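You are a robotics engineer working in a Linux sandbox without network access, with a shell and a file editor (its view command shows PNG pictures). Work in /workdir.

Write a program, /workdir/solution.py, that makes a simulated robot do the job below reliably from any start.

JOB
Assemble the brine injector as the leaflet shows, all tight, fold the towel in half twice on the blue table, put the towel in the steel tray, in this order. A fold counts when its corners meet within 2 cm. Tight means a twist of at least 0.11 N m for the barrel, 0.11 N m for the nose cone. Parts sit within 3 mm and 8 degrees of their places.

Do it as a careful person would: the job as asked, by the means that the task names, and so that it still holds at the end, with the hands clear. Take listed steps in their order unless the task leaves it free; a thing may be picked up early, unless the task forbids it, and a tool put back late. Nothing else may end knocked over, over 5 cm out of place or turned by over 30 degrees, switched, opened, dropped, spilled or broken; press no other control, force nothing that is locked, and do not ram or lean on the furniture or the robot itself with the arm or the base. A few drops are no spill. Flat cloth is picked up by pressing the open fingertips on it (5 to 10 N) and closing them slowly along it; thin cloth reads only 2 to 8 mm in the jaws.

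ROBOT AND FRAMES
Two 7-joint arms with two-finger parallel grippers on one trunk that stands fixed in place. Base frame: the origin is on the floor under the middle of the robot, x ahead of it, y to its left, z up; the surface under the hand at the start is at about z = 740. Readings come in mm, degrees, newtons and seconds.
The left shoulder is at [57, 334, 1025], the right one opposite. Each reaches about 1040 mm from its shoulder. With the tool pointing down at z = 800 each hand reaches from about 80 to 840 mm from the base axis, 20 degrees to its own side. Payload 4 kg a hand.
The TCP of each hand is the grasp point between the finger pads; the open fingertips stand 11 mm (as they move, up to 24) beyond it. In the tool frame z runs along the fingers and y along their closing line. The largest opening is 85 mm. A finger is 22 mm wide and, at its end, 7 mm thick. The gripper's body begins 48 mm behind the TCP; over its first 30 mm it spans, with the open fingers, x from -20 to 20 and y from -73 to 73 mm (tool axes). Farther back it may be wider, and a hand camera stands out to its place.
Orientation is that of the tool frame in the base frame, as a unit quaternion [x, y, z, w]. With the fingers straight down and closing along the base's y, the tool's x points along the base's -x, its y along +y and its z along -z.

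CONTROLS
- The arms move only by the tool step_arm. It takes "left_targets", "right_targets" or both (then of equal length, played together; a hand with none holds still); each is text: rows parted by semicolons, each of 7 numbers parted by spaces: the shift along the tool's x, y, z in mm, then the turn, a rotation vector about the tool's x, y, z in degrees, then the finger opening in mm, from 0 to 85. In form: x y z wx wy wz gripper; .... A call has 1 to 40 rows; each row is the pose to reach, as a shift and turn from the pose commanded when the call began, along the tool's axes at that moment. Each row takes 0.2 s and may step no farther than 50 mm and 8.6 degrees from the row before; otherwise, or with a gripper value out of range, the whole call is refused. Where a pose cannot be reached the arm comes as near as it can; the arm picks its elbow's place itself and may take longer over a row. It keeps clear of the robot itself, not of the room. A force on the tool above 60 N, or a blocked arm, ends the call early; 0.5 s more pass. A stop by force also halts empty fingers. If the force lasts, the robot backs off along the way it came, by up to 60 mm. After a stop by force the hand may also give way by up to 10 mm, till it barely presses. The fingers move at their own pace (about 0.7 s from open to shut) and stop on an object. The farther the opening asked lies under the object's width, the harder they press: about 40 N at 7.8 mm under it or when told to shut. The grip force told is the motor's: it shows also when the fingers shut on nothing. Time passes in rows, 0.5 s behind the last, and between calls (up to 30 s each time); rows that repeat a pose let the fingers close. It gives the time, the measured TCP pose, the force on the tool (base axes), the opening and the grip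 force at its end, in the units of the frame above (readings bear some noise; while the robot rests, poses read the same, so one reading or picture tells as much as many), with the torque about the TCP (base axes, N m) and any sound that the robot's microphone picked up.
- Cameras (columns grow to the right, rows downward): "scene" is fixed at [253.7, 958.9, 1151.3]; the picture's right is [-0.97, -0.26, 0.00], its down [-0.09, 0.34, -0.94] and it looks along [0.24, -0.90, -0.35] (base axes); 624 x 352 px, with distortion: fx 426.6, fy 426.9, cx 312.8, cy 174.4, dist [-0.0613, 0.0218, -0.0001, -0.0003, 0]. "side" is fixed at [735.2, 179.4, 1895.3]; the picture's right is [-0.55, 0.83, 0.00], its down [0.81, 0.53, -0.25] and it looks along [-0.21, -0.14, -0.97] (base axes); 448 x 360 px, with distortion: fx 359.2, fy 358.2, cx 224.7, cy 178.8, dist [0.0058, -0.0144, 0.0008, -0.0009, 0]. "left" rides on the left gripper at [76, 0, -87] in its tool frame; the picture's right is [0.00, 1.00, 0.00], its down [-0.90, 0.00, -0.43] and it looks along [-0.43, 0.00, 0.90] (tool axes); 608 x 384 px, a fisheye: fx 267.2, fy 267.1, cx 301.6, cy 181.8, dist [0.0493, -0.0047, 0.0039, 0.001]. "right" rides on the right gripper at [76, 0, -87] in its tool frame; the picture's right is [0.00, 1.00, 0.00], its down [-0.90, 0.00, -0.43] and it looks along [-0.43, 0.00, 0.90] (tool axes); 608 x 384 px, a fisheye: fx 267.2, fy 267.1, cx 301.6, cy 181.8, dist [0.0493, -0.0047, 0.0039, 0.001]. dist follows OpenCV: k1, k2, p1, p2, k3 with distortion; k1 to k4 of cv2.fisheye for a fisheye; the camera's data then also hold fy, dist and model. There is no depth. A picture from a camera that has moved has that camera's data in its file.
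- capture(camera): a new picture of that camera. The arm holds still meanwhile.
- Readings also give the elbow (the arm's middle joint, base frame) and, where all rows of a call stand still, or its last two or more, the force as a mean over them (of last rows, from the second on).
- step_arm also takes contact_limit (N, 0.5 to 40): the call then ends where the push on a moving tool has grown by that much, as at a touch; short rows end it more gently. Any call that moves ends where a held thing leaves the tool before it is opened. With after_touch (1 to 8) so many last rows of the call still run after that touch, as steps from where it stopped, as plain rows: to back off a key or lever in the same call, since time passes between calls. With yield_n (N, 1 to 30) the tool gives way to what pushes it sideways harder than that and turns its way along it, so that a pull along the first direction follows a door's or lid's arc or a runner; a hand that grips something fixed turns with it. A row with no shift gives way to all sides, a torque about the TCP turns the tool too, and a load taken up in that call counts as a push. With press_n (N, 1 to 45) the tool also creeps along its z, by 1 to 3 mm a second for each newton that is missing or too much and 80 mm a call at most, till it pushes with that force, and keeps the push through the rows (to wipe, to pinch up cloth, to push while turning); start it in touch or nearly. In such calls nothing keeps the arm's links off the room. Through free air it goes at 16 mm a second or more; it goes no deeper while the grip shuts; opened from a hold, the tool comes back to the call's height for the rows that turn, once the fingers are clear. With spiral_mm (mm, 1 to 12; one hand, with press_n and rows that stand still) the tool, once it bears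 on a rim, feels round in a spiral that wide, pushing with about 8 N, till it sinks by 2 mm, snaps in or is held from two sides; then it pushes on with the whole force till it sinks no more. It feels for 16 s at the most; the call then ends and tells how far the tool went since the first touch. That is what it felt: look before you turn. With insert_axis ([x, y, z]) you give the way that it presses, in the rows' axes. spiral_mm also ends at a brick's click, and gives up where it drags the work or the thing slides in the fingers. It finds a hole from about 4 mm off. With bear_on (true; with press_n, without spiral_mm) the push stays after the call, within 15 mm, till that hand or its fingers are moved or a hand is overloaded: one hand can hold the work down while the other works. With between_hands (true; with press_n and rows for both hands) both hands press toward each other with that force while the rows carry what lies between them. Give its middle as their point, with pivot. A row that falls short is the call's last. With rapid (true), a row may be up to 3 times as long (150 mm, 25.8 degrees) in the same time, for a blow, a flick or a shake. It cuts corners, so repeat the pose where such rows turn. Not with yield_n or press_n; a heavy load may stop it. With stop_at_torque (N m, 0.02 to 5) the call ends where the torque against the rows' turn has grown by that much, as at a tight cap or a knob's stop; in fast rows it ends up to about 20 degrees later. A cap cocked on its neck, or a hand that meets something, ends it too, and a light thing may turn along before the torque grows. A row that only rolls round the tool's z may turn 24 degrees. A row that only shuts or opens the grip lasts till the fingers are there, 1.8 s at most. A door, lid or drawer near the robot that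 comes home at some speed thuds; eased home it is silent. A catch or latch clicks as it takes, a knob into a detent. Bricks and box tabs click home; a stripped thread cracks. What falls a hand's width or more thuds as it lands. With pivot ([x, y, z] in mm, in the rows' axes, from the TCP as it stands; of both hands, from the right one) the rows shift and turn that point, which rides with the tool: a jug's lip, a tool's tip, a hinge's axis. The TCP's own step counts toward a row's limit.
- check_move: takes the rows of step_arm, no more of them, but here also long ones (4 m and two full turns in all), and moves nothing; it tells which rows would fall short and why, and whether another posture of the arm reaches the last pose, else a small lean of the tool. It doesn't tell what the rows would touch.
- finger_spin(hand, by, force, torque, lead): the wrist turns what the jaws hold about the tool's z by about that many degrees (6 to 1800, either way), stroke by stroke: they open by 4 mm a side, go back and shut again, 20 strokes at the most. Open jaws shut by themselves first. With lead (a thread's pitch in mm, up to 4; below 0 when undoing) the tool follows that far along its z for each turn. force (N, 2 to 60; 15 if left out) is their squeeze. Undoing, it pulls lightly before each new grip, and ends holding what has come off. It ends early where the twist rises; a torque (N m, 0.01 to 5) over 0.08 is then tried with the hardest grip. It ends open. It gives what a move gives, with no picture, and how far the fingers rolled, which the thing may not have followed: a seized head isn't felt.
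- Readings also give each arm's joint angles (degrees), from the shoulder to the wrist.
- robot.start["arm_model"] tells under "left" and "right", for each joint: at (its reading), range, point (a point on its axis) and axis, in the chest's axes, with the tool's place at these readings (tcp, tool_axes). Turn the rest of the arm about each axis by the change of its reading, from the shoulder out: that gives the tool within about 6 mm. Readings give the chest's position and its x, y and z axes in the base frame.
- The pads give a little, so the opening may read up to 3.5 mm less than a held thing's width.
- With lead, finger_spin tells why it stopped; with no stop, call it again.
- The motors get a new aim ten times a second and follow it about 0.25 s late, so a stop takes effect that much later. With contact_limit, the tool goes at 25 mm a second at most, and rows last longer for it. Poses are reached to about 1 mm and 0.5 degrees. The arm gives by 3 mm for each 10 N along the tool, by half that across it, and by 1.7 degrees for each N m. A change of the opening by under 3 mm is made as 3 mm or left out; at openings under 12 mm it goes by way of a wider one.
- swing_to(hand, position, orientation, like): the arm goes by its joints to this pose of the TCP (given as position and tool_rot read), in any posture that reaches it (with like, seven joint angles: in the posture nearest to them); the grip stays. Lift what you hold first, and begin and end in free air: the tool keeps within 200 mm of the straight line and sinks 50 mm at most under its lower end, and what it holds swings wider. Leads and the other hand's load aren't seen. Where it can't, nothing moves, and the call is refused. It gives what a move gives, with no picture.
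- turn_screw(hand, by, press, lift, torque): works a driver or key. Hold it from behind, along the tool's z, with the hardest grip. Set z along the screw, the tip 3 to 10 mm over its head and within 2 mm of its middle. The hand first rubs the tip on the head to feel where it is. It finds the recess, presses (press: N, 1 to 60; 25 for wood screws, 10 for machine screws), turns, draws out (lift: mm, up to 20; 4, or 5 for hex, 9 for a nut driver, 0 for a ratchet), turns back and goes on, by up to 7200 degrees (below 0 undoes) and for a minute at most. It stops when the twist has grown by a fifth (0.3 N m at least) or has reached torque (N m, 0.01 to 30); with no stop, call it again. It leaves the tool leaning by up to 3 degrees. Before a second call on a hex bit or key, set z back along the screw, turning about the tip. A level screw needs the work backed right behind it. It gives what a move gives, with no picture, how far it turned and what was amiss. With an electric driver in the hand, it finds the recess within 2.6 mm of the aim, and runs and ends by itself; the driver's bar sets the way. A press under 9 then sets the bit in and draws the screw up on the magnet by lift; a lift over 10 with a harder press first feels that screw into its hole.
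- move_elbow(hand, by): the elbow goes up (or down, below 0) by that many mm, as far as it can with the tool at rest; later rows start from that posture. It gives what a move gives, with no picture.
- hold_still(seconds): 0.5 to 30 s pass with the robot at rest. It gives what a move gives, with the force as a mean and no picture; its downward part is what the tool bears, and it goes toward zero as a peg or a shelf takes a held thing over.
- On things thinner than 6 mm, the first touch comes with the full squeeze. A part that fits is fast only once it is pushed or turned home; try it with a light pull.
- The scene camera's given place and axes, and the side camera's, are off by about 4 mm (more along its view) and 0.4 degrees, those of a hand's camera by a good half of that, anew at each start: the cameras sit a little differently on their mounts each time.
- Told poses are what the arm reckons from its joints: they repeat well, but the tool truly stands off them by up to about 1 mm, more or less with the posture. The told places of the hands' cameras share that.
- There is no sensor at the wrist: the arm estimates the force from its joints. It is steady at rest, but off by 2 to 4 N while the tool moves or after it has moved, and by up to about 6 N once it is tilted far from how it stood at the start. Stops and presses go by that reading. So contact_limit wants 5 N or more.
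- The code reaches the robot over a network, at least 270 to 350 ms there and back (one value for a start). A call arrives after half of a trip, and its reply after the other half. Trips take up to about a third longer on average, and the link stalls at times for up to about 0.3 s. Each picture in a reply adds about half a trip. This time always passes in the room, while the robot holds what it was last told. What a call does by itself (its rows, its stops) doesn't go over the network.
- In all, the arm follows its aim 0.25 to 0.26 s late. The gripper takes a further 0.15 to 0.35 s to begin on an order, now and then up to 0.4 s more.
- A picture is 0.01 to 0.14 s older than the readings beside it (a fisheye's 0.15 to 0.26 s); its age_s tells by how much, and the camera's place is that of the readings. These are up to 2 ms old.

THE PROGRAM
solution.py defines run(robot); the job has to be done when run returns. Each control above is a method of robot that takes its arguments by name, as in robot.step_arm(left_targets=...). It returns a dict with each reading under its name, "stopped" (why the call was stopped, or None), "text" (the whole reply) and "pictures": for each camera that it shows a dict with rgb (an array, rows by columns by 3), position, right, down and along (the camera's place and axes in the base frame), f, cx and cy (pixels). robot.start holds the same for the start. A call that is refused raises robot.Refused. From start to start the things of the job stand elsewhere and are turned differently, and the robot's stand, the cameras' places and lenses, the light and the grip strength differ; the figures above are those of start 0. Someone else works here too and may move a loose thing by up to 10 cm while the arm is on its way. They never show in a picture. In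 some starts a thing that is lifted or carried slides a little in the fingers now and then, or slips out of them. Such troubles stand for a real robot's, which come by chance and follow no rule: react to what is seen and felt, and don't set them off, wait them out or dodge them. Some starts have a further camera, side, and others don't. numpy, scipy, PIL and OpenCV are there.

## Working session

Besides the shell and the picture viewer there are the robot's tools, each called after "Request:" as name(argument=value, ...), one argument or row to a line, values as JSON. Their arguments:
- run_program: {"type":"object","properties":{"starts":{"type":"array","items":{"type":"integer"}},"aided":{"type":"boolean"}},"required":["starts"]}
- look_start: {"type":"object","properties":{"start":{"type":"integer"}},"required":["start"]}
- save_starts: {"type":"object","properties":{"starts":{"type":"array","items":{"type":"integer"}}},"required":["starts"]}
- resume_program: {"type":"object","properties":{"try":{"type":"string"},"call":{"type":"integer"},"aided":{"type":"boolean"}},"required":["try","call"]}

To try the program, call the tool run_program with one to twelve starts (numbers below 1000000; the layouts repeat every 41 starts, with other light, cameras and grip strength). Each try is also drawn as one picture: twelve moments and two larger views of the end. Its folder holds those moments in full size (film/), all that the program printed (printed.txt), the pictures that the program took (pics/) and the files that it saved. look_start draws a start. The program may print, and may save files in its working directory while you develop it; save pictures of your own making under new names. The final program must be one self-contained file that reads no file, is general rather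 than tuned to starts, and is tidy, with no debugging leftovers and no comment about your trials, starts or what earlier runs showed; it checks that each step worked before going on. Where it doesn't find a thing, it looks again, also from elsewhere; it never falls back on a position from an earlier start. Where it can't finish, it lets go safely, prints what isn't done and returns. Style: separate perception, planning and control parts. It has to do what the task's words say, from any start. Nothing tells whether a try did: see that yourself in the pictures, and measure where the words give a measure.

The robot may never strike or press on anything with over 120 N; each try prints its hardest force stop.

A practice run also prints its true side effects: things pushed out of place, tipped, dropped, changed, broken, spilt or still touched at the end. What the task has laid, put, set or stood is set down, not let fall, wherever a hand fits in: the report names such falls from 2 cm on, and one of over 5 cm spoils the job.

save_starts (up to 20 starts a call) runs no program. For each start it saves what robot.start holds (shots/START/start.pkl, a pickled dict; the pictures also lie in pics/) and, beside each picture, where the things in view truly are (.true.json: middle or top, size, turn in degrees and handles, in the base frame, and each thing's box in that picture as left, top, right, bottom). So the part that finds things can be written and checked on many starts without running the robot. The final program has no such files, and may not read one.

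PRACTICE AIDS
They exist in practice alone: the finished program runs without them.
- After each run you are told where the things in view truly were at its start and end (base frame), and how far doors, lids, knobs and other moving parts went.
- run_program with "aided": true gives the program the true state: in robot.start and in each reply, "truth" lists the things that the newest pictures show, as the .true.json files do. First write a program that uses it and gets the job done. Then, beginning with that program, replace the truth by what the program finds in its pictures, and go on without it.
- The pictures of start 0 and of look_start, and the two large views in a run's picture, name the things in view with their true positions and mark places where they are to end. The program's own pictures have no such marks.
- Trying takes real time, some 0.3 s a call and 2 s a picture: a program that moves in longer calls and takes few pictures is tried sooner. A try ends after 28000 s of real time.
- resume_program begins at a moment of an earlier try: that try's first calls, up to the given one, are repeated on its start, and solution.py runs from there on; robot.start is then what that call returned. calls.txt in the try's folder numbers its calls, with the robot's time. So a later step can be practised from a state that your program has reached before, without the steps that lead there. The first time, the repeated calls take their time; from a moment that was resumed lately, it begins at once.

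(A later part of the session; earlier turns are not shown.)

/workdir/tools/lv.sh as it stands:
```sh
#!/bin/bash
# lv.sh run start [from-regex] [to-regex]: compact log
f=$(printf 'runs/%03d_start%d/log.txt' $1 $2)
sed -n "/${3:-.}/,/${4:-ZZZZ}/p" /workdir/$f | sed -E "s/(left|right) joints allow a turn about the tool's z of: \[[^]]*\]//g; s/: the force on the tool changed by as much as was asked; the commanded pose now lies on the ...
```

Request:
run_program(
  starts=[124,125,127,128,131,132,133,135,136,141,155,156],
  aided=true,
)

```text
start 124: the program ran to its end; ended at 1257 s after 472 calls; force stops 1, the hardest at 78 N; side effects: none; picture: runs/020_start124/film.png
truly, at the start (base frame, mm): plunger middle [615.0, 320.0, 809.0], turned -90.0 degrees; dose collar middle [437.0, 111.0, 747.0], turned 180.0 degrees; return spring middle [592.0, 478.0, 754.0], turned -116.0 degrees; winged cap middle [400.0, 180.0, 747.0], turned -90.0 degrees; piston middle [317.0, 171.0, 749.0], turned -75.0 degrees; barrel middle [433.0, 419.0, 756.0], turned 34.0 degrees; nose cone middle [377.0, 68.0, 756.0], turned -132.0 degrees; needle middle [550.0, 287.0, 781.0], turned -90.0 degrees; needle guard middle [420.0, 289.0, 757.0], turned 162.0 degrees; wide nozzle middle [401.0, 236.0, 748.0], turned -125.0 degrees; towel middle [441.0, -77.0, 759.0], its own corners [[437.0, -33.0, 741.0], [548.0, -107.0, 767.0], [413.0, -105.0, 795.0], [362.0, 33.0, 744.0]], 30% lying open; blue table top [630.0, -75.0, 740.0], turned -90.0 degrees; tray top [575.0, -480.0, 744.0], turned -65.0 degrees; drying board middle [490.0, 320.0, 755.0], turned -90.0 degrees; steel tray middle [575.0, -480.0, 752.0], turned -65.0 degrees; leaflet middle [843.0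, -51.0, 873.0], turned -86.0 degrees
truly, at the end (base frame, mm): plunger middle [580.0, 170.0, 811.0], turned -90.0 degrees; dose collar middle [579.0, 170.0, 775.0], turned -111.0 degrees; return spring middle [579.0, 170.0, 796.0], turned -66.0 degrees; winged cap middle [580.0, 170.0, 817.0], turned 90.0 degrees; piston middle [580.0, 170.0, 868.0], turned 5.0 degrees; barrel middle [580.0, 170.0, 856.0], turned -162.0 degrees; nose cone middle [581.0, 169.0, 900.0], turned -18.0 degrees; needle middle [581.0, 169.0, 938.0], turned -170.0 degrees; needle guard middle [664.0, 231.0, 747.0], turned 126.0 degrees; wide nozzle middle [401.0, 236.0, 748.0], turned -125.0 degrees; towel middle [441.0, -77.0, 759.0], its own corners [[437.0, -33.0, 741.0], [548.0, -107.0, 767.0], [413.0, -105.0, 795.0], [362.0, 33.0, 744.0]], 30% lying open; blue table top [630.0, -75.0, 740.0], turned -90.0 degrees; tray top [575.0, -480.0, 744.0], turned -65.0 degrees; drying board middle [490.0, 320.0, 755.0], turned -90.0 degrees; leaflet middle [843.0, -51.0, 873.0], turned -86.0 degrees
At the dose collar: the left hand lost what it held
At the needle guard: the needle guard does not go on
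At the needle guard: the needle guard does not go on
At the needle guard: the needle guard does not go on
FAIL <run_path>.Bump: an arm was stopped on its way: stopped in row 4 (left hand): the force on the tool passed its limit at 78 N (the readings are from after the stop); the commanded pose is now the measured one

start 125: the program ran to its end; ended at 1383 s after 581 calls; force stops 0; side effects: none; picture: runs/020_start125/film.png
truly, at the start (base frame, mm): plunger middle [650.0, 300.0, 809.0], turned -96.0 degrees; dose collar middle [528.0, 257.0, 757.0], turned 54.0 degrees; return spring middle [806.0, 366.0, 754.0], turned 94.0 degrees; winged cap middle [379.0, 475.0, 747.0], turned 78.0 degrees; piston middle [396.0, 198.0, 749.0], turned -34.0 degrees; barrel middle [596.0, 417.0, 757.0], turned 133.0 degrees; nose cone middle [408.0, 297.0, 766.0], turned 35.0 degrees; needle middle [582.0, 273.0, 781.0], turned -96.0 degrees; needle guard middle [571.0, 189.0, 759.0], turned 9.0 degrees; wide nozzle middle [498.0, 387.0, 751.0], turned 119.0 degrees; towel middle [525.0, -96.0, 760.0], its own corners [[520.0, -44.0, 742.0], [625.0, -146.0, 743.0], [541.0, -140.0, 795.0], [400.0, -54.0, 743.0]], 27% lying open; blue table top [680.0, -75.0, 740.0], turned -90.0 degrees; tray top [520.0, -422.0, 744.0], turned -103.0 degrees; drying board middle [526.0, 312.0, 755.0], turned -96.0 degrees
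truly, at the end (base frame, mm): plunger middle [630.0, 170.0, 811.0], turned -90.0 degrees; dose collar middle [631.0, 170.0, 775.0], turned 149.0 degrees; return spring middle [630.0, 170.0, 796.0], turned 61.0 degrees; winged cap middle [630.0, 170.0, 817.0], turned 90.0 degrees; piston middle [630.0, 170.0, 868.0], turned -61.0 degrees; barrel middle [630.0, 170.0, 856.0], turned -106.0 degrees; nose cone middle [630.0, 170.0, 900.0], turned -11.0 degrees; needle middle [630.0, 170.0, 938.0], turned 47.0 degrees; needle guard middle [465.0, 141.0, 766.0], turned -141.0 degrees; wide nozzle middle [497.0, 387.0, 751.0], turned 147.0 degrees; towel middle [525.0, -96.0, 760.0], its own corners [[520.0, -44.0, 742.0], [625.0, -146.0, 743.0], [541.0, -140.0, 795.0], [400.0, -54.0, 743.0]], 27% lying open; blue table top [680.0, -75.0, 740.0], turned -90.0 degrees; tray top [520.0, -422.0, 744.0], turned -103.0 degrees; leaflet middle [785.0, -38.0, 873.0], turned -105.0 degrees; drying board middle [526.0, 312.0, 755.0], turned -96.0 degrees
At the needle guard: the needle guard has slid too far in the fingers
At the needle guard: the needle guard has slid too far in the fingers
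At the needle guard: the needle guard has slid too far in the fingers
At the needle guard: the needle guard has slid too far in the fingers
At the needle guard: the needle guard has slid too far in the fingers
At the needle guard: the needle guard has slid too far in the fingers
At the needle guard: the needle guard has slid too far in the fingers
At the needle guard: the needle guard has slid too far in the fingers
At the needle guard: the needle guard has slid too far in the fingers
At the needle guard: the needle guard has slid too far in the fingers
At the needle guard: the needle guard has slid too far in the fingers
At the needle guard: the needle guard has slid too far in the fingers
At the needle guard: the needle guard has slid too far in the fingers
At the needle guard: the needle guard has slid too far in the fingers
FAIL <run_path>.Failure: the needle guard could not be fitted

start 127: the program ran to its end; ended at 2548 s after 811 calls; force stops 0; side effects: none; picture: runs/020_start127/film.png
truly, at the start (base frame, mm): plunger middle [615.0, 370.0, 809.0], turned -90.0 degrees; dose collar middle [492.0, 300.0, 752.0], turned 175.0 degrees; return spring middle [423.0, 238.0, 754.0], turned 75.0 degrees; winged cap middle [454.0, 124.0, 747.0], turned 122.0 degrees; piston middle [400.0, 349.0, 759.0], turned -112.0 degrees; barrel middle [530.0, 243.0, 768.0], turned -32.0 degrees; nose cone middle [410.0, 488.0, 756.0], turned -117.0 degrees; needle middle [550.0, 337.0, 781.0], turned -90.0 degrees; needle guard middle [314.0, 298.0, 747.0], turned 128.0 degrees; wide nozzle middle [318.0, 382.0, 747.0], turned -105.0 degrees; towel middle [514.0, -7.0, 761.0], its own corners [[512.0, 36.0, 741.0], [616.0, 1.0, 762.0],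 [521.0, -47.0, 799.0], [409.0, 49.0, 743.0]], 25% lying open; blue table top [630.0, -25.0, 740.0], turned -90.0 degrees; tray top [455.0, -397.0, 744.0], turned -104.0 degrees; drying board middle [490.0, 370.0, 755.0], turned -90.0 degrees; leaflet middle [735.0, 50.0, 873.0], turned -101.0 degrees; steel tray middle [455.0, -397.0, 752.0], turned -104.0 degrees
truly, at the end (base frame, mm): plunger middle [580.0, 219.0, 811.0], turned -90.0 degrees; dose collar middle [580.0, 219.0, 775.0], turned -29.0 degrees; return spring middle [580.0, 219.0, 796.0], turned 118.0 degrees; winged cap middle [580.0, 219.0, 817.0], turned 90.0 degrees; piston middle [580.0, 219.0, 868.0], turned -179.0 degrees; barrel middle [580.0, 219.0, 856.0], turned -54.0 degrees; nose cone middle [580.0, 219.0, 900.0], turned -84.0 degrees; needle middle [580.0, 219.0, 938.0], turned 29.0 degrees; needle guard middle [580.0, 219.0, 950.0], turned 165.0 degrees; wide nozzle middle [527.0, 219.0, 773.0], turned -145.0 degrees; towel middle [566.0, -96.0, 753.0], its own corners [[634.0, 32.0, 741.0], [605.0, 20.0, 742.0], [533.0, -211.0, 743.0], [563.0, -197.0, 746.0]], 27% lying open; blue table top [630.0, -25.0, 740.0], turned -90.0 degrees; tray top [455.0, -400.0, 744.0], turned -103.0 degrees; leaflet middle [735.0, 50.0, 873.0], turned -101.0 degrees; steel tray middle [455.0, -400.0, 752.0], turned -103.0 degrees; drying board middle [491.0, 368.0, 755.0], turned -90.0 degrees
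At the return spring: the left hand lost what it held
At the barrel: the thread of the barrel does not take
assembled at 1136
FAIL <run_path>.Failure: the towel could not be folded and stowed

start 128: the program ran to its end; ended at 1569 s after 570 calls; force stops 0; side effects: none; picture: runs/020_start128/film.png
truly, at the start (base frame, mm): plunger middle [565.0, 270.0, 809.0], turned -90.0 degrees; dose collar middle [349.0, 239.0, 757.0], turned 46.0 degrees; return spring middle [453.0, 401.0, 754.0], turned -169.0 degrees; winged cap middle [387.0, -24.0, 747.0], turned -133.0 degrees; piston middle [345.0, 432.0, 749.0], turned -40.0 degrees; barrel middle [252.0, 370.0, 756.0], turned 109.0 degrees; nose cone middle [380.0, 137.0, 756.0], turned 85.0 degrees; needle middle [500.0, 237.0, 781.0], turned -90.0 degrees; needle guard middle [377.0, 84.0, 747.0], turned 58.0 degrees; wide nozzle middle [423.0, 400.0, 747.0], turned 10.0 degrees; towel middle [469.0, -171.0, 759.0], its own corners [[486.0, -116.0, 743.0], [555.0, -183.0, 756.0], [480.0, -217.0, 796.0], [361.0, -81.0, 743.0]], 30% lying open; blue table top [580.0, -125.0, 740.0], turned -90.0 degrees; tray top [546.0, -422.0, 744.0], turned -111.0 degrees; drying board middle [440.0, 270.0, 755.0], turned -90.0 degrees; leaflet middle [725.0, 62.0, 873.0], turned -87.0 degrees; steel tray middle [546.0, -422.0, 752.0], turned -111.0 degrees
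truly, at the end (base frame, mm): plunger middle [530.0, 120.0, 811.0], turned -90.0 degrees; dose collar middle [530.0, 120.0, 775.0], turned 162.0 degrees; return spring middle [530.0, 120.0, 796.0], turned -56.0 degrees; winged cap middle [530.0, 121.0, 817.0], turned 90.0 degrees; piston middle [530.0, 120.0, 868.0], turned -63.0 degrees; barrel middle [530.0, 121.0, 856.0], turned -67.0 degrees; nose cone middle [530.0, 121.0, 900.0], turned 110.0 degrees; needle middle [530.0, 121.0, 938.0], turned 75.0 degrees; needle guard middle [530.0, 121.0, 950.0], turned 176.0 degrees; wide nozzle middle [477.0, 119.0, 772.0], turned -134.0 degrees; towel middle [535.0, -412.0, 754.0], its own corners [[594.0, -499.0, 745.0], [574.0, -463.0, 747.0], [591.0, -503.0, 745.0], [585.0, -495.0, 747.0]], 21% lying open; blue table top [580.0, -125.0, 740.0], turned -90.0 degrees; tray top [546.0, -422.0, 744.0], turned -111.0 degrees; steel tray middle [546.0, -422.0, 752.0], turned -111.0 degrees; leaflet middle [725.0, 62.0, 873.0], turned -87.0 degrees; drying board middle [440.0, 270.0, 755.0], turned -90.0 degrees
At the barrel: the thread of the barrel does not take
assembled at 917
all done at 1568

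start 131: the program ran to its end; ended at 1397 s after 476 calls; force stops 0; side effects: none; picture: runs/020_start131/film.png
truly, at the start (base frame, mm): plunger middle [768.0, 378.0, 809.0], turned -89.0 degrees; dose collar middle [598.0, 420.0, 757.0], turned 145.0 degrees; return spring middle [584.0, 534.0, 754.0], turned 67.0 degrees; winged cap middle [493.0, 103.0, 747.0], turned 10.0 degrees; piston middle [524.0, 274.0, 749.0], turned 5.0 degrees; barrel middle [459.0, 334.0, 762.0], turned -178.0 degrees; nose cone middle [458.0, 244.0, 756.0], turned -122.0 degrees; needle middle [704.0, 343.0, 781.0], turned -89.0 degrees; needle guard middle [451.0, 496.0, 747.0], turned 21.0 degrees; wide nozzle middle [803.0, 469.0, 747.0], turned -94.0 degrees; towel middle [558.0, -32.0, 759.0], its own corners [[569.0, 23.0, 743.0], [652.0, -44.0, 751.0], [554.0, -81.0, 794.0], [443.0, 40.0, 743.0]], 30% lying open; blue table top [680.0, -25.0, 740.0], turned -90.0 degrees; tray top [512.0, -407.0, 744.0], turned -73.0 degrees; drying board middle [643.0, 375.0, 755.0], turned -89.0 degrees
truly, at the end (base frame, mm): plunger middle [630.0, 219.0, 811.0], turned 90.0 degrees; dose collar middle [631.0, 219.0, 775.0], turned -169.0 degrees; return spring middle [631.0, 219.0, 796.0], turned -66.0 degrees; winged cap middle [630.0, 219.0, 817.0], turned 90.0 degrees; piston middle [630.0, 219.0, 868.0], turned 46.0 degrees; barrel middle [630.0, 219.0, 856.0], turned -86.0 degrees; nose cone middle [630.0, 219.0, 900.0], turned -72.0 degrees; needle middle [630.0, 219.0, 938.0], turned -67.0 degrees; needle guard middle [630.0, 219.0, 950.0], turned -149.0 degrees; wide nozzle middle [576.0, 220.0, 773.0], turned 78.0 degrees; towel middle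 [499.0, -412.0, 755.0], its own corners [[597.0, -424.0, 746.0], [598.0, -443.0, 745.0], [600.0, -446.0, 746.0], [598.0, -445.0, 748.0]], 19% lying open; blue table top [680.0, -25.0, 740.0], turned -90.0 degrees; tray top [512.0, -407.0, 744.0], turned -73.0 degrees; steel tray middle [512.0, -407.0, 752.0], turned -73.0 degrees
At the barrel: the thread of the barrel does not take
assembled at 997
At the towel: the hands can't get at the towel
all done at 1396

start 132: the program ran to its end; ended at 1070 s after 403 calls; force stops 0; side effects: in guard on the floor; picture: runs/020_start132/film.png
truly, at the start (base frame, mm): plunger middle [779.0, 337.0, 809.0], turned -88.0 degrees; dose collar middle [617.0, 218.0, 747.0], turned 164.0 degrees; return spring middle [837.0, 386.0, 754.0], turned 62.0 degrees; winged cap middle [564.0, 56.0, 747.0], turned -152.0 degrees; piston middle [887.0, 254.0, 749.0], turned 75.0 degrees; barrel middle [588.0, 291.0, 766.0], turned 21.0 degrees; nose cone middle [714.0, 240.0, 763.0], turned -179.0 degrees; needle middle [715.0, 302.0, 781.0], turned -88.0 degrees; needle guard middle [533.0, 195.0, 747.0], turned 99.0 degrees; wide nozzle middle [653.0, 448.0, 747.0], turned -18.0 degrees; towel middle [654.0, -173.0, 759.0], its own corners [[650.0, -129.0, 741.0], [747.0, -199.0, 750.0], [663.0, -209.0, 787.0], [557.0, -80.0, 745.0]], 26% lying open; blue table top [780.0, -75.0, 740.0], turned -90.0 degrees; tray top [627.0, -426.0, 744.0], turned -114.0 degrees
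truly, at the end (base frame, mm): plunger middle [730.0, 170.0, 811.0], turned -90.0 degrees; dose collar middle [730.0, 171.0, 775.0], turned 156.0 degrees; return spring middle [730.0, 171.0, 796.0], turned -24.0 degrees; winged cap middle [730.0, 170.0, 817.0], turned 89.0 degrees; piston middle [730.0, 170.0, 868.0], turned 69.0 degrees; barrel middle [730.0, 170.0, 856.0], turned 30.0 degrees; nose cone middle [730.0, 170.0, 900.0], turned -96.0 degrees; needle middle [730.0, 170.0, 938.0], turned 32.0 degrees; needle guard middle [530.0, -32.0, 7.0], turned 18.0 degrees; wide nozzle middle [653.0, 448.0, 747.0], turned -18.0 degrees; towel middle [654.0, -173.0, 759.0], its own corners [[650.0, -129.0, 741.0], [747.0, -199.0, 750.0], [663.0, -209.0, 787.0], [557.0, -80.0, 745.0]], 26% lying open; blue table top [780.0, -75.0, 740.0], turned -90.0 degrees; tray top [627.0, -426.0, 744.0], turned -114.0 degrees; drying board middle [654.0, 330.0, 755.0], turned -88.0 degrees; steel tray middle [627.0, -426.0, 752.0], turned -114.0 degrees; leaflet middle [966.0, -13.0, 873.0], turned -94.0 degrees
At the barrel: the thread of the barrel does not take
At the needle guard: the needle guard does not stay in its place
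At the needle guard: the needle guard does not go on
At the needle guard: the left hand lost what it held
FAIL <run_path>.Failure: the needle guard is not to be found

start 133: the program ran to its end; ended at 1533 s after 569 calls; force stops 0; side effects: none; picture: runs/020_start133/film.png
truly, at the start (base frame, mm): plunger middle [715.0, 320.0, 809.0], turned -90.0 degrees; dose collar middle [742.0, 200.0, 750.0], turned 71.0 degrees; return spring middle [720.0, 455.0, 754.0], turned 75.0 degrees; winged cap middle [468.0, 67.0, 747.0], turned 124.0 degrees; piston middle [494.0, 213.0, 749.0], turned -156.0 degrees; barrel middle [477.0, 359.0, 767.0], turned -65.0 degrees; nose cone middle [423.0, 281.0, 762.0], turned 36.0 degrees; needle middle [650.0, 287.0, 781.0], turned -90.0 degrees; needle guard middle [657.0, 187.0, 759.0], turned 95.0 degrees; wide nozzle middle [555.0, 163.0, 747.0], turned 164.0 degrees; towel middle [586.0, -155.0, 760.0], its own corners [[617.0, -106.0, 741.0], [687.0, -210.0, 766.0], [559.0, -197.0, 804.0], [550.0, -42.0, 742.0]], 29% lying open; blue table top [730.0, -75.0, 740.0], turned -90.0 degrees; tray top [608.0, -486.0, 744.0], turned -70.0 degrees; drying board middle [590.0, 320.0, 755.0], turned -90.0 degrees; leaflet middle [845.0, -49.0, 873.0], turned -93.0 degrees; steel tray middle [608.0, -486.0, 752.0], turned -70.0 degrees
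truly, at the end (base frame, mm): plunger middle [680.0, 169.0, 811.0], turned 90.0 degrees; dose collar middle [680.0, 169.0, 775.0], turned -18.0 degrees; return spring middle [680.0, 169.0, 796.0], turned -108.0 degrees; winged cap middle [680.0, 169.0, 817.0], turned -90.0 degrees; piston middle [680.0, 169.0, 868.0], turned 169.0 degrees; barrel middle [680.0, 169.0, 856.0], turned -68.0 degrees; nose cone middle [680.0, 169.0, 900.0], turned -127.0 degrees; needle middle [680.0, 169.0, 938.0], turned -31.0 degrees; needle guard middle [680.0, 169.0, 950.0], turned 104.0 degrees; wide nozzle middle [629.0, 169.0, 773.0], turned 134.0 degrees; towel middle [619.0, -492.0, 754.0], its own corners [[568.0, -581.0, 748.0], [584.0, -572.0, 760.0], [564.0, -587.0, 745.0], [571.0, -582.0, 747.0]], 21% lying open; blue table top [730.0, -75.0, 740.0], turned -90.0 degrees; tray top [608.0, -486.0, 744.0], turned -70.0 degrees; steel tray middle [608.0, -486.0, 752.0], turned -70.0 degrees; leaflet middle [845.0, -49.0, 873.0], turned -93.0 degrees
At the winged cap: the hand got no hold of the winged cap
At the winged cap: the hand got no hold of the winged cap
At the barrel: the left hand lost what it held
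assembled at 1089
all done at 1532

start 135: the program ran to its end; ended at 2171 s after 744 calls; force stops 0; side effects: none; picture: runs/020_start135/film.png
truly, at the start (base frame, mm): plunger middle [520.0, 321.0, 809.0], turned -84.0 degrees; dose collar middle [264.0, 434.0, 747.0], turned 6.0 degrees; return spring middle [383.0, 32.0, 754.0], turned -42.0 degrees; winged cap middle [489.0, 469.0, 747.0], turned 14.0 degrees; piston middle [271.0, 114.0, 749.0], turned 86.0 degrees; barrel middle [407.0, 450.0, 756.0], turned -113.0 degrees; nose cone middle [306.0, 292.0, 766.0], turned 43.0 degrees; needle middle [458.0, 282.0, 781.0], turned -84.0 degrees; needle guard middle [465.0, 170.0, 759.0], turned -9.0 degrees; wide nozzle middle [575.0, 295.0, 747.0], turned 4.0 degrees; towel middle [354.0, -110.0, 759.0], its own corners [[349.0, -50.0, 747.0], [441.0, -103.0, 783.0], [328.0, -131.0, 786.0], [245.0, -59.0, 744.0]], 25% lying open; blue table top [530.0, -75.0, 740.0], turned -90.0 degrees; tray top [490.0, -496.0, 744.0], turned -88.0 degrees; drying board middle [395.0, 309.0, 755.0], turned -84.0 degrees; leaflet middle [727.0, -86.0, 873.0], turned -84.0 degrees
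truly, at the end (base frame, mm): plunger middle [480.0, 170.0, 811.0], turned -90.0 degrees; dose collar middle [480.0, 170.0, 775.0], turned -107.0 degrees; return spring middle [480.0, 170.0, 796.0], turned -72.0 degrees; winged cap middle [480.0, 170.0, 817.0], turned -90.0 degrees; piston middle [480.0, 170.0, 868.0], turned -37.0 degrees; barrel middle [480.0, 170.0, 856.0], turned 63.0 degrees; nose cone middle [480.0, 170.0, 900.0], turned 47.0 degrees; needle middle [481.0, 170.0, 938.0], turned -69.0 degrees; needle guard middle [481.0, 170.0, 950.0], turned -169.0 degrees; wide nozzle middle [429.0, 171.0, 773.0], turned 106.0 degrees; towel middle [506.0, -498.0, 756.0], its own corners [[428.0, -564.0, 750.0], [437.0, -561.0, 751.0], [434.0, -576.0, 749.0], [434.0, -564.0, 748.0]], 21% lying open; blue table top [530.0, -75.0, 740.0], turned -90.0 degrees; tray top [490.0, -496.0, 744.0], turned -88.0 degrees; steel tray middle [490.0, -496.0, 752.0], turned -88.0 degrees; leaflet middle [727.0, -86.0, 873.0], turned -84.0 degrees; drying board middle [395.0, 309.0, 755.0], turned -84.0 degrees
At the barrel: the thread of the barrel does not take
assembled at 998
At the towel: the hands can't get at the towel
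all done at 2170

start 136: the program ran to its end; ended at 1239 s after 2110 calls; force stops 0; side effects: none; picture: runs/020_start136/film.png
truly, at the start (base frame, mm): plunger middle [587.0, 368.0, 809.0], turned -70.0 degrees; dose collar middle [387.0, 301.0, 757.0], turned -34.0 degrees; return spring middle [470.0, 302.0, 764.0], turned -87.0 degrees; winged cap middle [348.0, 8.0, 747.0], turned -96.0 degrees; piston middle [610.0, 133.0, 749.0], turned -22.0 degrees; barrel middle [527.0, 439.0, 762.0], turned 60.0 degrees; nose cone middle [302.0, 334.0, 762.0], turned 27.0 degrees; needle middle [537.0, 315.0, 781.0], turned -70.0 degrees; needle guard middle [430.0, 141.0, 747.0], turned 2.0 degrees; wide nozzle middle [578.0, 445.0, 747.0], turned 78.0 degrees; towel middle [429.0, -192.0, 759.0], its own corners [[435.0, -139.0, 743.0], [523.0, -187.0, 755.0], [418.0, -245.0, 792.0], [318.0, -106.0, 743.0]], 31% lying open; blue table top [580.0, -125.0, 740.0], turned -90.0 degrees; tray top [484.0, -502.0, 744.0], turned -87.0 degrees; drying board middle [469.0, 326.0, 755.0], turned -70.0 degrees; leaflet middle [795.0, -108.0, 873.0], turned -96.0 degrees
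truly, at the end (base frame, mm): plunger middle [530.0, 120.0, 811.0], turned 91.0 degrees; dose collar middle [530.0, 120.0, 775.0], turned 108.0 degrees; return spring middle [530.0, 120.0, 796.0], turned -174.0 degrees; winged cap middle [348.0, 8.0, 747.0], turned -96.0 degrees; piston middle [610.0, 133.0, 749.0], turned -22.0 degrees; barrel middle [527.0, 439.0, 762.0], turned 60.0 degrees; nose cone middle [302.0, 334.0, 762.0], turned 27.0 degrees; needle middle [537.0, 315.0, 781.0], turned -70.0 degrees; needle guard middle [430.0, 141.0, 747.0], turned 2.0 degrees; towel middle [429.0, -192.0, 759.0], its own corners [[435.0, -139.0, 743.0], [523.0, -187.0, 755.0], [418.0, -245.0, 792.0], [318.0, -106.0, 743.0]], 31% lying open; blue table top [580.0, -125.0, 740.0], turned -90.0 degrees; tray top [484.0, -502.0, 744.0], turned -87.0 degrees; drying board middle [469.0, 326.0, 755.0], turned -70.0 degrees; leaflet middle [795.0, -108.0, 873.0], turned -96.0 degrees
At the winged cap: the left arm has no way to where it is needed
At the winged cap: the left arm has no way to where it is needed
At the winged cap: the left arm has no way to where it is needed
At the winged cap: the left arm has no way to where it is needed
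At the winged cap: the left arm has no way to where it is needed
At the winged cap: the left arm has no way to where it is needed
At the winged cap: the left arm has no way to where it is needed
At the winged cap: the left arm has no way to where it is needed
At the winged cap: the left arm has no way to where it is needed
At the winged cap: the left arm has no way to where it is needed
At the winged cap: the left arm has no way to where it is needed
At the winged cap: the left arm has no way to where it is needed
At the winged cap: the left arm has no way to where it is needed
At the winged cap: the left arm has no way to where it is needed
FAIL <run_path>.Failure: the winged cap could not be fitted

start 141: the program ran to its end; ended at 2402 s after 848 calls; force stops 0; side effects: none; picture: runs/020_start141/film.png
truly, at the start (base frame, mm): plunger middle [665.0, 370.0, 809.0], turned -90.0 degrees; dose collar middle [356.0, 406.0, 747.0], turned -173.0 degrees; return spring middle [561.0, 413.0, 764.0], turned -79.0 degrees; winged cap middle [369.0, 148.0, 747.0], turned 86.0 degrees; piston middle [595.0, 223.0, 761.0], turned -47.0 degrees; barrel middle [745.0, 383.0, 756.0], turned -119.0 degrees; nose cone middle [490.0, 179.0, 756.0], turned 85.0 degrees; needle middle [600.0, 337.0, 781.0], turned -90.0 degrees; needle guard middle [396.0, 440.0, 754.0], turned 157.0 degrees; wide nozzle middle [610.0, 449.0, 748.0], turned 132.0 degrees; towel middle [565.0, -27.0, 762.0], its own corners [[583.0, 18.0, 751.0], [651.0, -81.0, 747.0], [565.0, -43.0, 771.0], [494.0, 74.0, 742.0]], 24% lying open; blue table top [680.0, -25.0, 740.0], turned -90.0 degrees; tray top [499.0, -411.0, 744.0], turned -81.0 degrees; drying board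 middle [540.0, 370.0, 755.0], turned -90.0 degrees; steel tray middle [499.0, -411.0, 752.0], turned -81.0 degrees
truly, at the end (base frame, mm): plunger middle [630.0, 220.0, 811.0], turned 90.0 degrees; dose collar middle [631.0, 220.0, 775.0], turned -91.0 degrees; return spring middle [630.0, 219.0, 796.0], turned 165.0 degrees; winged cap middle [630.0, 220.0, 817.0], turned 90.0 degrees; piston middle [630.0, 220.0, 868.0], turned -31.0 degrees; barrel middle [630.0, 220.0, 856.0], turned 109.0 degrees; nose cone middle [630.0, 220.0, 900.0], turned 99.0 degrees; needle middle [630.0, 220.0, 938.0], turned -93.0 degrees; needle guard middle [630.0, 220.0, 950.0], turned -75.0 degrees; wide nozzle middle [578.0, 220.0, 772.0], turned -40.0 degrees; towel middle [644.0, -91.0, 753.0], its own corners [[709.0, 49.0, 741.0], [636.0, 49.0, 742.0], [691.0, -207.0, 741.0], [678.0, -183.0, 758.0]], 31% lying open; blue table top [680.0, -25.0, 740.0], turned -90.0 degrees; tray top [499.0, -411.0, 744.0], turned -81.0 degrees; leaflet middle [809.0, 66.0, 873.0], turned -91.0 degrees; steel tray middle [499.0, -411.0, 752.0], turned -81.0 degrees; drying board middle [540.0, 370.0, 755.0], turned -90.0 degrees
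assembled at 872
FAIL <run_path>.Failure: the towel could not be folded and stowed

start 155: the program ran to its end; ended at 1506 s after 585 calls; force stops 0; side effects: none; picture: runs/020_start155/film.png
truly, at the start (base frame, mm): plunger middle [715.0, 320.0, 809.0], turned -90.0 degrees; dose collar middle [433.0, 219.0, 747.0], turned -30.0 degrees; return spring middle [757.0, 471.0, 754.0], turned -175.0 degrees; winged cap middle [499.0, 167.0, 747.0], turned 58.0 degrees; piston middle [810.0, 233.0, 749.0], turned -20.0 degrees; barrel middle [837.0, 422.0, 757.0], turned -135.0 degrees; nose cone middle [531.0, 408.0, 756.0], turned -88.0 degrees; needle middle [650.0, 287.0, 781.0], turned -90.0 degrees; needle guard middle [728.0, 421.0, 747.0], turned -49.0 degrees; wide nozzle middle [548.0, 304.0, 757.0], turned 21.0 degrees; towel middle [568.0, -129.0, 757.0], its own corners [[587.0, -81.0, 741.0], [639.0, -197.0, 748.0], [557.0, -155.0, 795.0], [485.0, -13.0, 745.0]], 29% lying open; blue table top [730.0, -75.0, 740.0], turned -90.0 degrees; tray top [573.0, -376.0, 744.0], turned -98.0 degrees; drying board middle [590.0, 320.0, 755.0], turned -90.0 degrees
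truly, at the end (base frame, mm): plunger middle [680.0, 170.0, 811.0], turned -90.0 degrees; dose collar middle [680.0, 171.0, 775.0], turned 66.0 degrees; return spring middle [680.0, 171.0, 796.0], turned -30.0 degrees; winged cap middle [680.0, 171.0, 817.0], turned -90.0 degrees; piston middle [680.0, 170.0, 868.0], turned -10.0 degrees; barrel middle [680.0, 171.0, 856.0], turned 99.0 degrees; nose cone middle [680.0, 171.0, 900.0], turned -1.0 degrees; needle middle [680.0, 171.0, 938.0], turned -118.0 degrees; needle guard middle [680.0, 171.0, 950.0], turned -159.0 degrees; wide nozzle middle [627.0, 169.0, 773.0], turned -160.0 degrees; towel middle [563.0, -376.0, 754.0], its own corners [[634.0, -461.0, 746.0], [609.0, -464.0, 756.0], [629.0, -447.0, 745.0], [624.0, -458.0, 745.0]], 23% lying open; blue table top [730.0, -75.0, 740.0], turned -90.0 degrees; tray top [573.0, -376.0, 744.0], turned -98.0 degrees; steel tray middle [573.0, -376.0, 752.0], turned -98.0 degrees
At the return spring: the left hand lost what it held
At the wide nozzle: the hand got no hold of the wide nozzle
At the wide nozzle: the hand got no hold of the wide nozzle
assembled at 943
all done at 1505

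start 156: the program ran to its end; ended at 1386 s after 517 calls; force stops 0; side effects: none; picture: runs/020_start156/film.png
truly, at the start (base frame, mm): plunger middle [626.0, 325.0, 809.0], turned -82.0 degrees; dose collar middle [539.0, 332.0, 757.0], turned -123.0 degrees; return spring middle [293.0, 372.0, 754.0], turned -147.0 degrees; winged cap middle [383.0, 67.0, 747.0], turned 89.0 degrees; piston middle [439.0, 370.0, 755.0], turned -161.0 degrees; barrel middle [336.0, 440.0, 756.0], turned -33.0 degrees; nose cone middle [549.0, 33.0, 756.0], turned 19.0 degrees; needle middle [566.0, 283.0, 781.0], turned -82.0 degrees; needle guard middle [313.0, 337.0, 747.0], turned 99.0 degrees; wide nozzle middle [434.0, 425.0, 747.0], turned -6.0 degrees; towel middle [473.0, -88.0, 760.0], its own corners [[502.0, -38.0, 743.0], [555.0, -129.0, 760.0], [450.0, -133.0, 798.0], [409.0, 28.0, 744.0]], 28% lying open; blue table top [630.0, -75.0, 740.0], turned -90.0 degrees; tray top [487.0, -371.0, 744.0], turned -88.0 degrees; drying board middle [502.0, 308.0, 755.0], turned -82.0 degrees; leaflet middle [804.0, 116.0, 873.0], turned -89.0 degrees; steel tray middle [487.0, -371.0, 752.0], turned -88.0 degrees
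truly, at the end (base frame, mm): plunger middle [580.0, 170.0, 811.0], turned -90.0 degrees; dose collar middle [579.0, 170.0, 775.0], turned 48.0 degrees; return spring middle [580.0, 169.0, 796.0], turned 160.0 degrees; winged cap middle [580.0, 170.0, 817.0], turned 90.0 degrees; piston middle [580.0, 170.0, 868.0], turned 104.0 degrees; barrel middle [580.0, 170.0, 856.0], turned -179.0 degrees; nose cone middle [580.0, 170.0, 900.0], turned 83.0 degrees; needle middle [580.0, 170.0, 938.0], turned -32.0 degrees; needle guard middle [580.0, 170.0, 950.0], turned -129.0 degrees; wide nozzle middle [527.0, 170.0, 772.0], turned -133.0 degrees; towel middle [475.0, -373.0, 752.0], its own corners [[558.0, -441.0, 753.0], [557.0, -429.0, 754.0], [562.0, -434.0, 745.0], [562.0, -439.0, 746.0]], 24% lying open; blue table top [630.0, -75.0, 740.0], turned -90.0 degrees; tray top [487.0, -371.0, 744.0], turned -88.0 degrees; steel tray middle [487.0, -371.0, 752.0], turned -88.0 degrees; drying board middle [501.0, 309.0, 755.0], turned -82.0 degrees
At the needle guard: the needle guard does not go on
At the needle guard: the needle guard does not go on
assembled at 1088
all done at 1385
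```

```bash
cd /workdir; grep -h WALL runs/020_start*/log.txt | tr '\n' ' '; echo; tools/lv.sh 20 125 "===== needle guard seat" | grep -v "pkl$" | head -90 | cut -c1-260
```

```text
    cap_time(rig, WALL); guarded(rig, lambda: job(rig, scout))     assembly_only(rig, scout); print('assembled at %.0f' % rig.reply['t']); log('WALL %.0f' % (time.time() - T0)) WALL 2947     cap_time(rig, WALL); guarded(rig, lambda: job(rig, scout))     assembly_only(rig, scout); print('assembled at %.0f' % rig.reply['t']); log('WALL %.0f' % (time.time() - T0)) WALL 2865 WALL 2484     cap_time(rig, WALL); guarded(rig, lambda: job(rig, scout)) WALL 7855 WALL 2076 WALL 5323 WALL 2259 WALL 4022     cap_time(rig, WALL); guarded(rig, lambda: job(rig, scout))     assembly_only(rig, scout); print('assembled at %.0f' % rig.reply['t']); log('WALL %.0f' % (time.time() - T0)) WALL 2404 WALL 2268 WALL 3987 WALL 2255 WALL 6982     cap_time(rig, WALL); guarded(rig, lambda: job(rig, scout))     assembly_only(rig, scout); print('assembled at %.0f' % rig.reply['t']); log('WALL %.0f' % (time.time() - T0)) WALL 3849 WALL 1781     cap_time(rig, WALL); guarded(rig, lambda: job(rig, scout)) WALL 7829 WALL 2137 WALL 4778 WALL 2631 WALL 3872 
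===== needle guard seat t=772
STEP cpu 0.3 left needle guard seat (0, 0) hold [ 0. 0. 48.4] costs [0. 0. 0.6] open 27.0 27.0 pick z [ 0. 0. -1.] place z [ 0. 0. -1.]
 #285 t=779.5 l [501.5 184.1 812.8] F[-1.2 -1.1 -0.4] w26.9 rows 21 q130 
 #288 t=783.5 l [474.6 135.7 842.8] F[0.2 0.6 1.5] w26.9 rows 11 q30 
SEEN needle guard [474.8 137.9 766.5] [ 0. -0. -1.] scores 0.49 0.59 truth [474.0, 137.0, 766.0] t180 y-137 z[740.0, 793.0]
 #290 t=785.6 l [474.6 138.2 843.3] F[0.7 0.3 0.5] w26.9 rows 1 q0 
 #291 t=788.4 l [474.1 137.7 796.6] F[-0.2 0.1 0.6] w26.9 cl8 rows 10 q7 
 #292 t=790.4 l [475.3 138.2 788.5] F[-0.8 -0.3 0.3] w26.9 cl6.0 rows 6 q1 
 #293 t=792.0 l [475.4 138.2 788.9] F[-0.8 -0.2 0.7] w13.9 rows 1 q0 
 #294 t=794.1 l [475.4 138.1 829.4] F[-2. 0.7 -1.7] w13.9 rows 6 q5 
TAKEN width 13.9
 #296 t=799.8 l [ 629.3 171.2 1054.2] F[-1.1 0.5 -1.1] w13.9 r [630. 24.3 960.2] F[2.3 1.3 1. ] w85.3 rows 22 q104 
 #297 t=801.9 l [ 629.4 171.3 1028.2] F[-0.4 0. 0. ] w13.9 cl8 rows 6 q4 
 bottom [629.4 171.3 239.8] 
HELD needle guard [ 630.4 171.8 1008.1] [-0. 0. -1.] change [ 1. -0.5 -1.7] [ 0. 179.7 0.1] off [ -0.3 -1. -64.9] known [0.55, 0.98, 0.38, 0.94] cpu 0.2 truth [631.0, 171.0, 1006.0] t180 y-1 z[979.0, 1032.0]
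MOUTH None
 #301 t=810.4 l [474.2 137.4 828.2] F[-1.8 -0.3 1.3] w13.9 rows 22 q104 
 #302 t=812.6 l [475. 137.3 795.6] F[-0.8 -0.2 0.6] w13.9 cl8 rows 7 q5 
 #303 t=815.2 l [475.3 137.6 789. ] F[-1.6 0.4 1.3] w13.9 cl6.0 rows 9 q0 stopped in row 9 (left hand) TOUCH 
 #304 t=817.4 l [475.4 137.7 789.3] F[-0.2 -0.1 0. ] w26.9 rows 4 q0 
 #305 t=819.6 l [474.3 137.3 843.7] F[-0.4 -1.3 -0.8] w26.9 rows 7 q7 
PRINT At the needle guard: the needle guard has slid too far in the fingers
STEP cpu 0.3 left needle guard seat (0, 0) hold [ 0. 0. 48.4] costs [0. 0. 0.6] open 27.0 27.0 pick z [ 0. 0. -1.] place z [ 0. 0. -1.]
 #307 t=823.6 l [502.3 186.2 812.3] F[-0.8 -0.2 -1.1] w26.9 rows 11 q30 
 #310 t=827.6 l [474.9 138.1 841.9] F[-0.4 -1. 0.6] w26.9 rows 11 q31 
SEEN needle guard [474.2 137.2 766.5] [ 0. -0. -1.] scores 0.47 0.56 truth [474.0, 136.0, 766.0] t180 y-137 z[740.0, 793.0]
 #312 t=831.5 l [473.8 136.9 795.8] F[-0.7 1. 0.8] w26.9 cl8 rows 10 q6 
 #313 t=833.5 l [474. 137.9 788.4] F[-0.5 0.6 0.2] w26.9 cl6.0 rows 6 q1 
 #314 t=834.9 l [474.5 137. 788.8] F[-0.4 0.6 1.3] w13.9 rows 1 q0 
 #315 t=836.9 l [474.3 136.7 828.5] F[-0.8 -0.4 -0.6] w13.9 rows 6 q5 
TAKEN width 13.9
 #317 t=842.7 l [ 629.6 171.2 1054.5] F[-0.7 -1.2 -1.2] w13.9 r [629.9 24.2 960.2] F[1.7 1.1 2.1] w85.3 rows 22 q104 
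 #318 t=844.7 l [ 630.2 171.5 1027.7] F[-0.8 0.2 1.2] w13.9 cl8 rows 6 q5 
 bottom [630.2 171.6 239.3] 
HELD needle guard [ 630. 171.8 1007.7] [-0. 0. -1.] change [-0.2 -0.2 -1.9] [ -0. 179.6 0. ] off [ -0. -0.8 -64.6] known [0.56, 0.98, 0.38, 0.93] cpu 0.2 truth [630.0, 171.0, 1006.0] t180 y-2 z[979.0, 1032.0]
MOUTH None
 #322 t=853.1 l [474.1 136.7 828.8] F[ 0.8 -0.3 0.2] w13.9 rows 22 q104 
 #323 t=855.4 l [474.4 136.3 795.5] F[-0.5 -0.2 1. ] w13.9 cl8 rows 7 q4 
 #324 t=857.9 l [474.2 136.9 788.9] F[-1.6 0.1 -0.3] w13.9 cl6.0 rows 9 q0 stopped in row 9 (left hand) TOUCH 
 #325 t=860.1 l [474.3 136.9 789. ] F[ 0. 0.4 -1.2] w26.9 rows 4 q0 
 #326 t=862.4 l [474.3 136.4 843.1] F[ 0.7 -0.3 -0.2] w26.9 rows 7 q7 
PRINT At the needle guard: the needle guard has slid too far in the fingers
STEP cpu 0.3 left needle guard seat (0, 0) hold [ 0. 0. 48.4] costs [0. 0. 0.6] open 27.0 27.0 pick z [ 0. 0. -1.] place z [ 0. 0. -1.]
 #328 t=866.3 l [502.4 185.5 811.6] F[-0.4 0.1 -0.6] w26.9 rows 11 q30 
 #331 t=870.3 l [474.4 136.7 842.2] F[-0.1 -0.5 1. ] w26.9 rows 11 q30 
SEEN needle guard [474. 137.8 766.4] [ 0. -0. -1.] scores 0.48 0.57 truth [473.0, 137.0, 766.0] t180 y-137 z[740.0, 793.0]
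 #333 t=874.3 l [473.8 137.3 796.7] F[-0.4 -0.5 0.8] w26.9 cl8 rows 10 q6 
 #334 t=876.3 l [474.4 137.6 788.2] F[-1.4 1.7 0. ] w26.9 cl6.0 rows 6 q1 
 #335 t=877.9 l [474.4 137.5 788.3] F[-0.1 0.7 1.1] w13.9 rows 1 q0 
 #336 t=879.9 l [474.1 137.6 828.9] F[-0.4 0.1 -0.6] w13.9 rows 6 q5 
TAKEN width 13.9
 #338 t=885.7 l [ 630.1 170.4 1053.9] F[-1.1 -0.1 -0.3] w13.9 r [629.8 24.3 960.4] F[1.4 1.6 2.3] w85.3 rows 22 q103 
 #339 t=887.7 l [ 629.6 171.3 1029.1] F[ 0.3 -0.3 0.3] w13.9 cl8 rows 6 q4 
 bottom [629.8 171.3 240.7] 
HELD needle guard [ 630.4 171.4 1008.7] [-0. 0. -1.] change [ 0.8 -0.1 -1.5] [ -0. 179.8 0. ] off [ -0.3 -0.5 -65.5] known [0.57, 0.98, 0.38, 0.94] cpu 0.2 truth [631.0, 171.0, 1006.0] t180 y-2 z[980.0, 1033.0]
MOUTH None
 #343 t=896.1 l [472.7 138. 829. ] F[-1.2 0.7 0.1] w13.9 rows 22 q104 
 #344 t=898.3 l [472.8 137.7 795.3] F[-1. -0.9 -0.1] w13.9 cl8 rows 7 q5 
 #345 t=900.8 l [473.2 138.5 788.5] F[-0.7 -0.1 1.3] w13.9 cl6.0 rows 9 q0 stopped in row 8 (left hand) TOUCH 
 #346 t=903.0 l [473.3 138.4 788.6] F[-0.6 -0.2 0.8] w26.9 rows 4 q0 
 #347 t=905.2 l [473.7 138. 842.8] F[-0.4 -0.7 -1.6] w26.9 rows 7 q7 
PRINT At the needle guard: the needle guard has slid too far in the fingers
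STEP cpu 0.3 left needle guard seat (0, 0) hold [ 0. 0. 48.4] costs [0. 0. 0.6] open 27.0 27.0 pick z [ 0. 0. -1.] place z [ 0. 0. -1.]
 #349 t=909.2 l [501.9 186. 811.7] F[-1.3 -1.1 -0.6] w26.9 rows 11 q30 
 #352 t=913.2 l [474.2 137.4 842.5] F[-0.8 0.6 -0.1] w26.9 rows 11 q30 
SEEN needle guard [471.9 138.6 766.4] [ 0. -0. -1.] scores 0.44 0.51 truth [471.0, 138.0, 766.0] t180 y-137 z[740.0, 793.0]
 #354 t=915.3 l [471.9 138.4 842.4] F[-1.4 1.2 0.5] w26.9 rows 1 q0 
 #355 t=918.1 l [471.3 138.3 796.1] F[-0.8 0.5 -0.9] w26.9 cl8 rows 10 q6 
 #356 t=920.1 l [472.3 139.2 788.3] F[-1.1 -0.8 1.6] w26.9 cl6.0 rows 6 q1 
 #357 t=921.7 l [472.4 139.1 788.6] F[-1.1 -0.8 1.8] w13.9 rows 1 q0 
 #358 t=923.7 l [472.3 138.7 828.8] F[-1. 0.8 -0.9] w13.9 rows 6 q5 
TAKEN width 13.9
 #360 t=929.5 l [ 629.3 171. 1054.2] F[-1.4 -1.1 -1. ] w13.9 r [629.8 24.3 960.3] F[1.2 1.6 3.1] w85.3 rows 22 q105 
 #361 t=931.5 l [ 629.4 171. 1029.2] F[-1. -0.1 1. ] w13.9 cl8 rows 6 q5 
 bottom [629.5 170.8 240.8] 
HELD needle guard [ 630.5 171.5 1009.1] [-0. -0. -1.] change [ 1.1 -0.6 -1.8] [ 0. 179.8 0.3] off [ -0.4 -0.5 -66. ] known [0.57, 0.98, 0.31, 0.95] cpu 0.2 truth [631.0, 171.0, 1007.0] t180 y-2 z[980.0, 1034.0]
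MOUTH None
 #365 t=939.7 l [471.8 138.3 828.1] F[-1.1 1. 0.3] w13.9 rows 22 q104 
 #366 t=941.9 l [472.3 137.7 794.8] F[-1.6 0.9 0.1] w13.9 cl8 rows 7 q4 
 #367 t=944.4 l [472.4 138.5 788.4] F[-1.1 0.9 1.3] w13.9 cl6.0 rows 8 q0 stopped in row 8 (left hand) TOUCH 
 #368 t=946.4 l [471.5 138.3 788.8] F[-0.8 -0.2 0.1] w26.9 rows 4 q0 
 #369 t=948.6 l [471.1 137.9 842.7] F[-0.4 0.9 -0.2] w26.9 rows 7 q7 
PRINT At the needle guard: the needle guard has slid too far in the fingers
STEP cpu 0.3 left needle guard seat (0, 0) hold [ 0. 0. 48.4] costs [0. 0. 0.6] open 27.0 27.0 pick z [ 0. 0. -1.] place z [ 0. 0. -1.]
 #371 t=952.5 l [499.1 186.4 812. ] F[-1.2 -1. -1.1] w26.9 rows 11 q30 
 #374 t=956.5 l [471.8 139. 842.2] F[-1.8 0.7 -0.3] w26.9 rows 11 q31 
SEEN needle guard [471. 138. 766.4] [ 0. -0. -1.] scores 0.47 0.61 truth [470.0, 137.0, 766.0] t180 y-137 z[740.0, 793.0]
 #376 t=960.3 l [470.9 138.6 796.7] F[-0.4 -0.2 1.1] w26.9 cl8 rows 10 q6 
 #377 t=962.3 l [471.2 138. 788.4] F[-0.6 -0.5 -0.1] w26.9 cl6.0 rows 6 q1 
 #378 t=963.9 l [471.1 138.1 788.5] F[-0.6 -0.4 0.1] w13.9 rows 1 q0 
```

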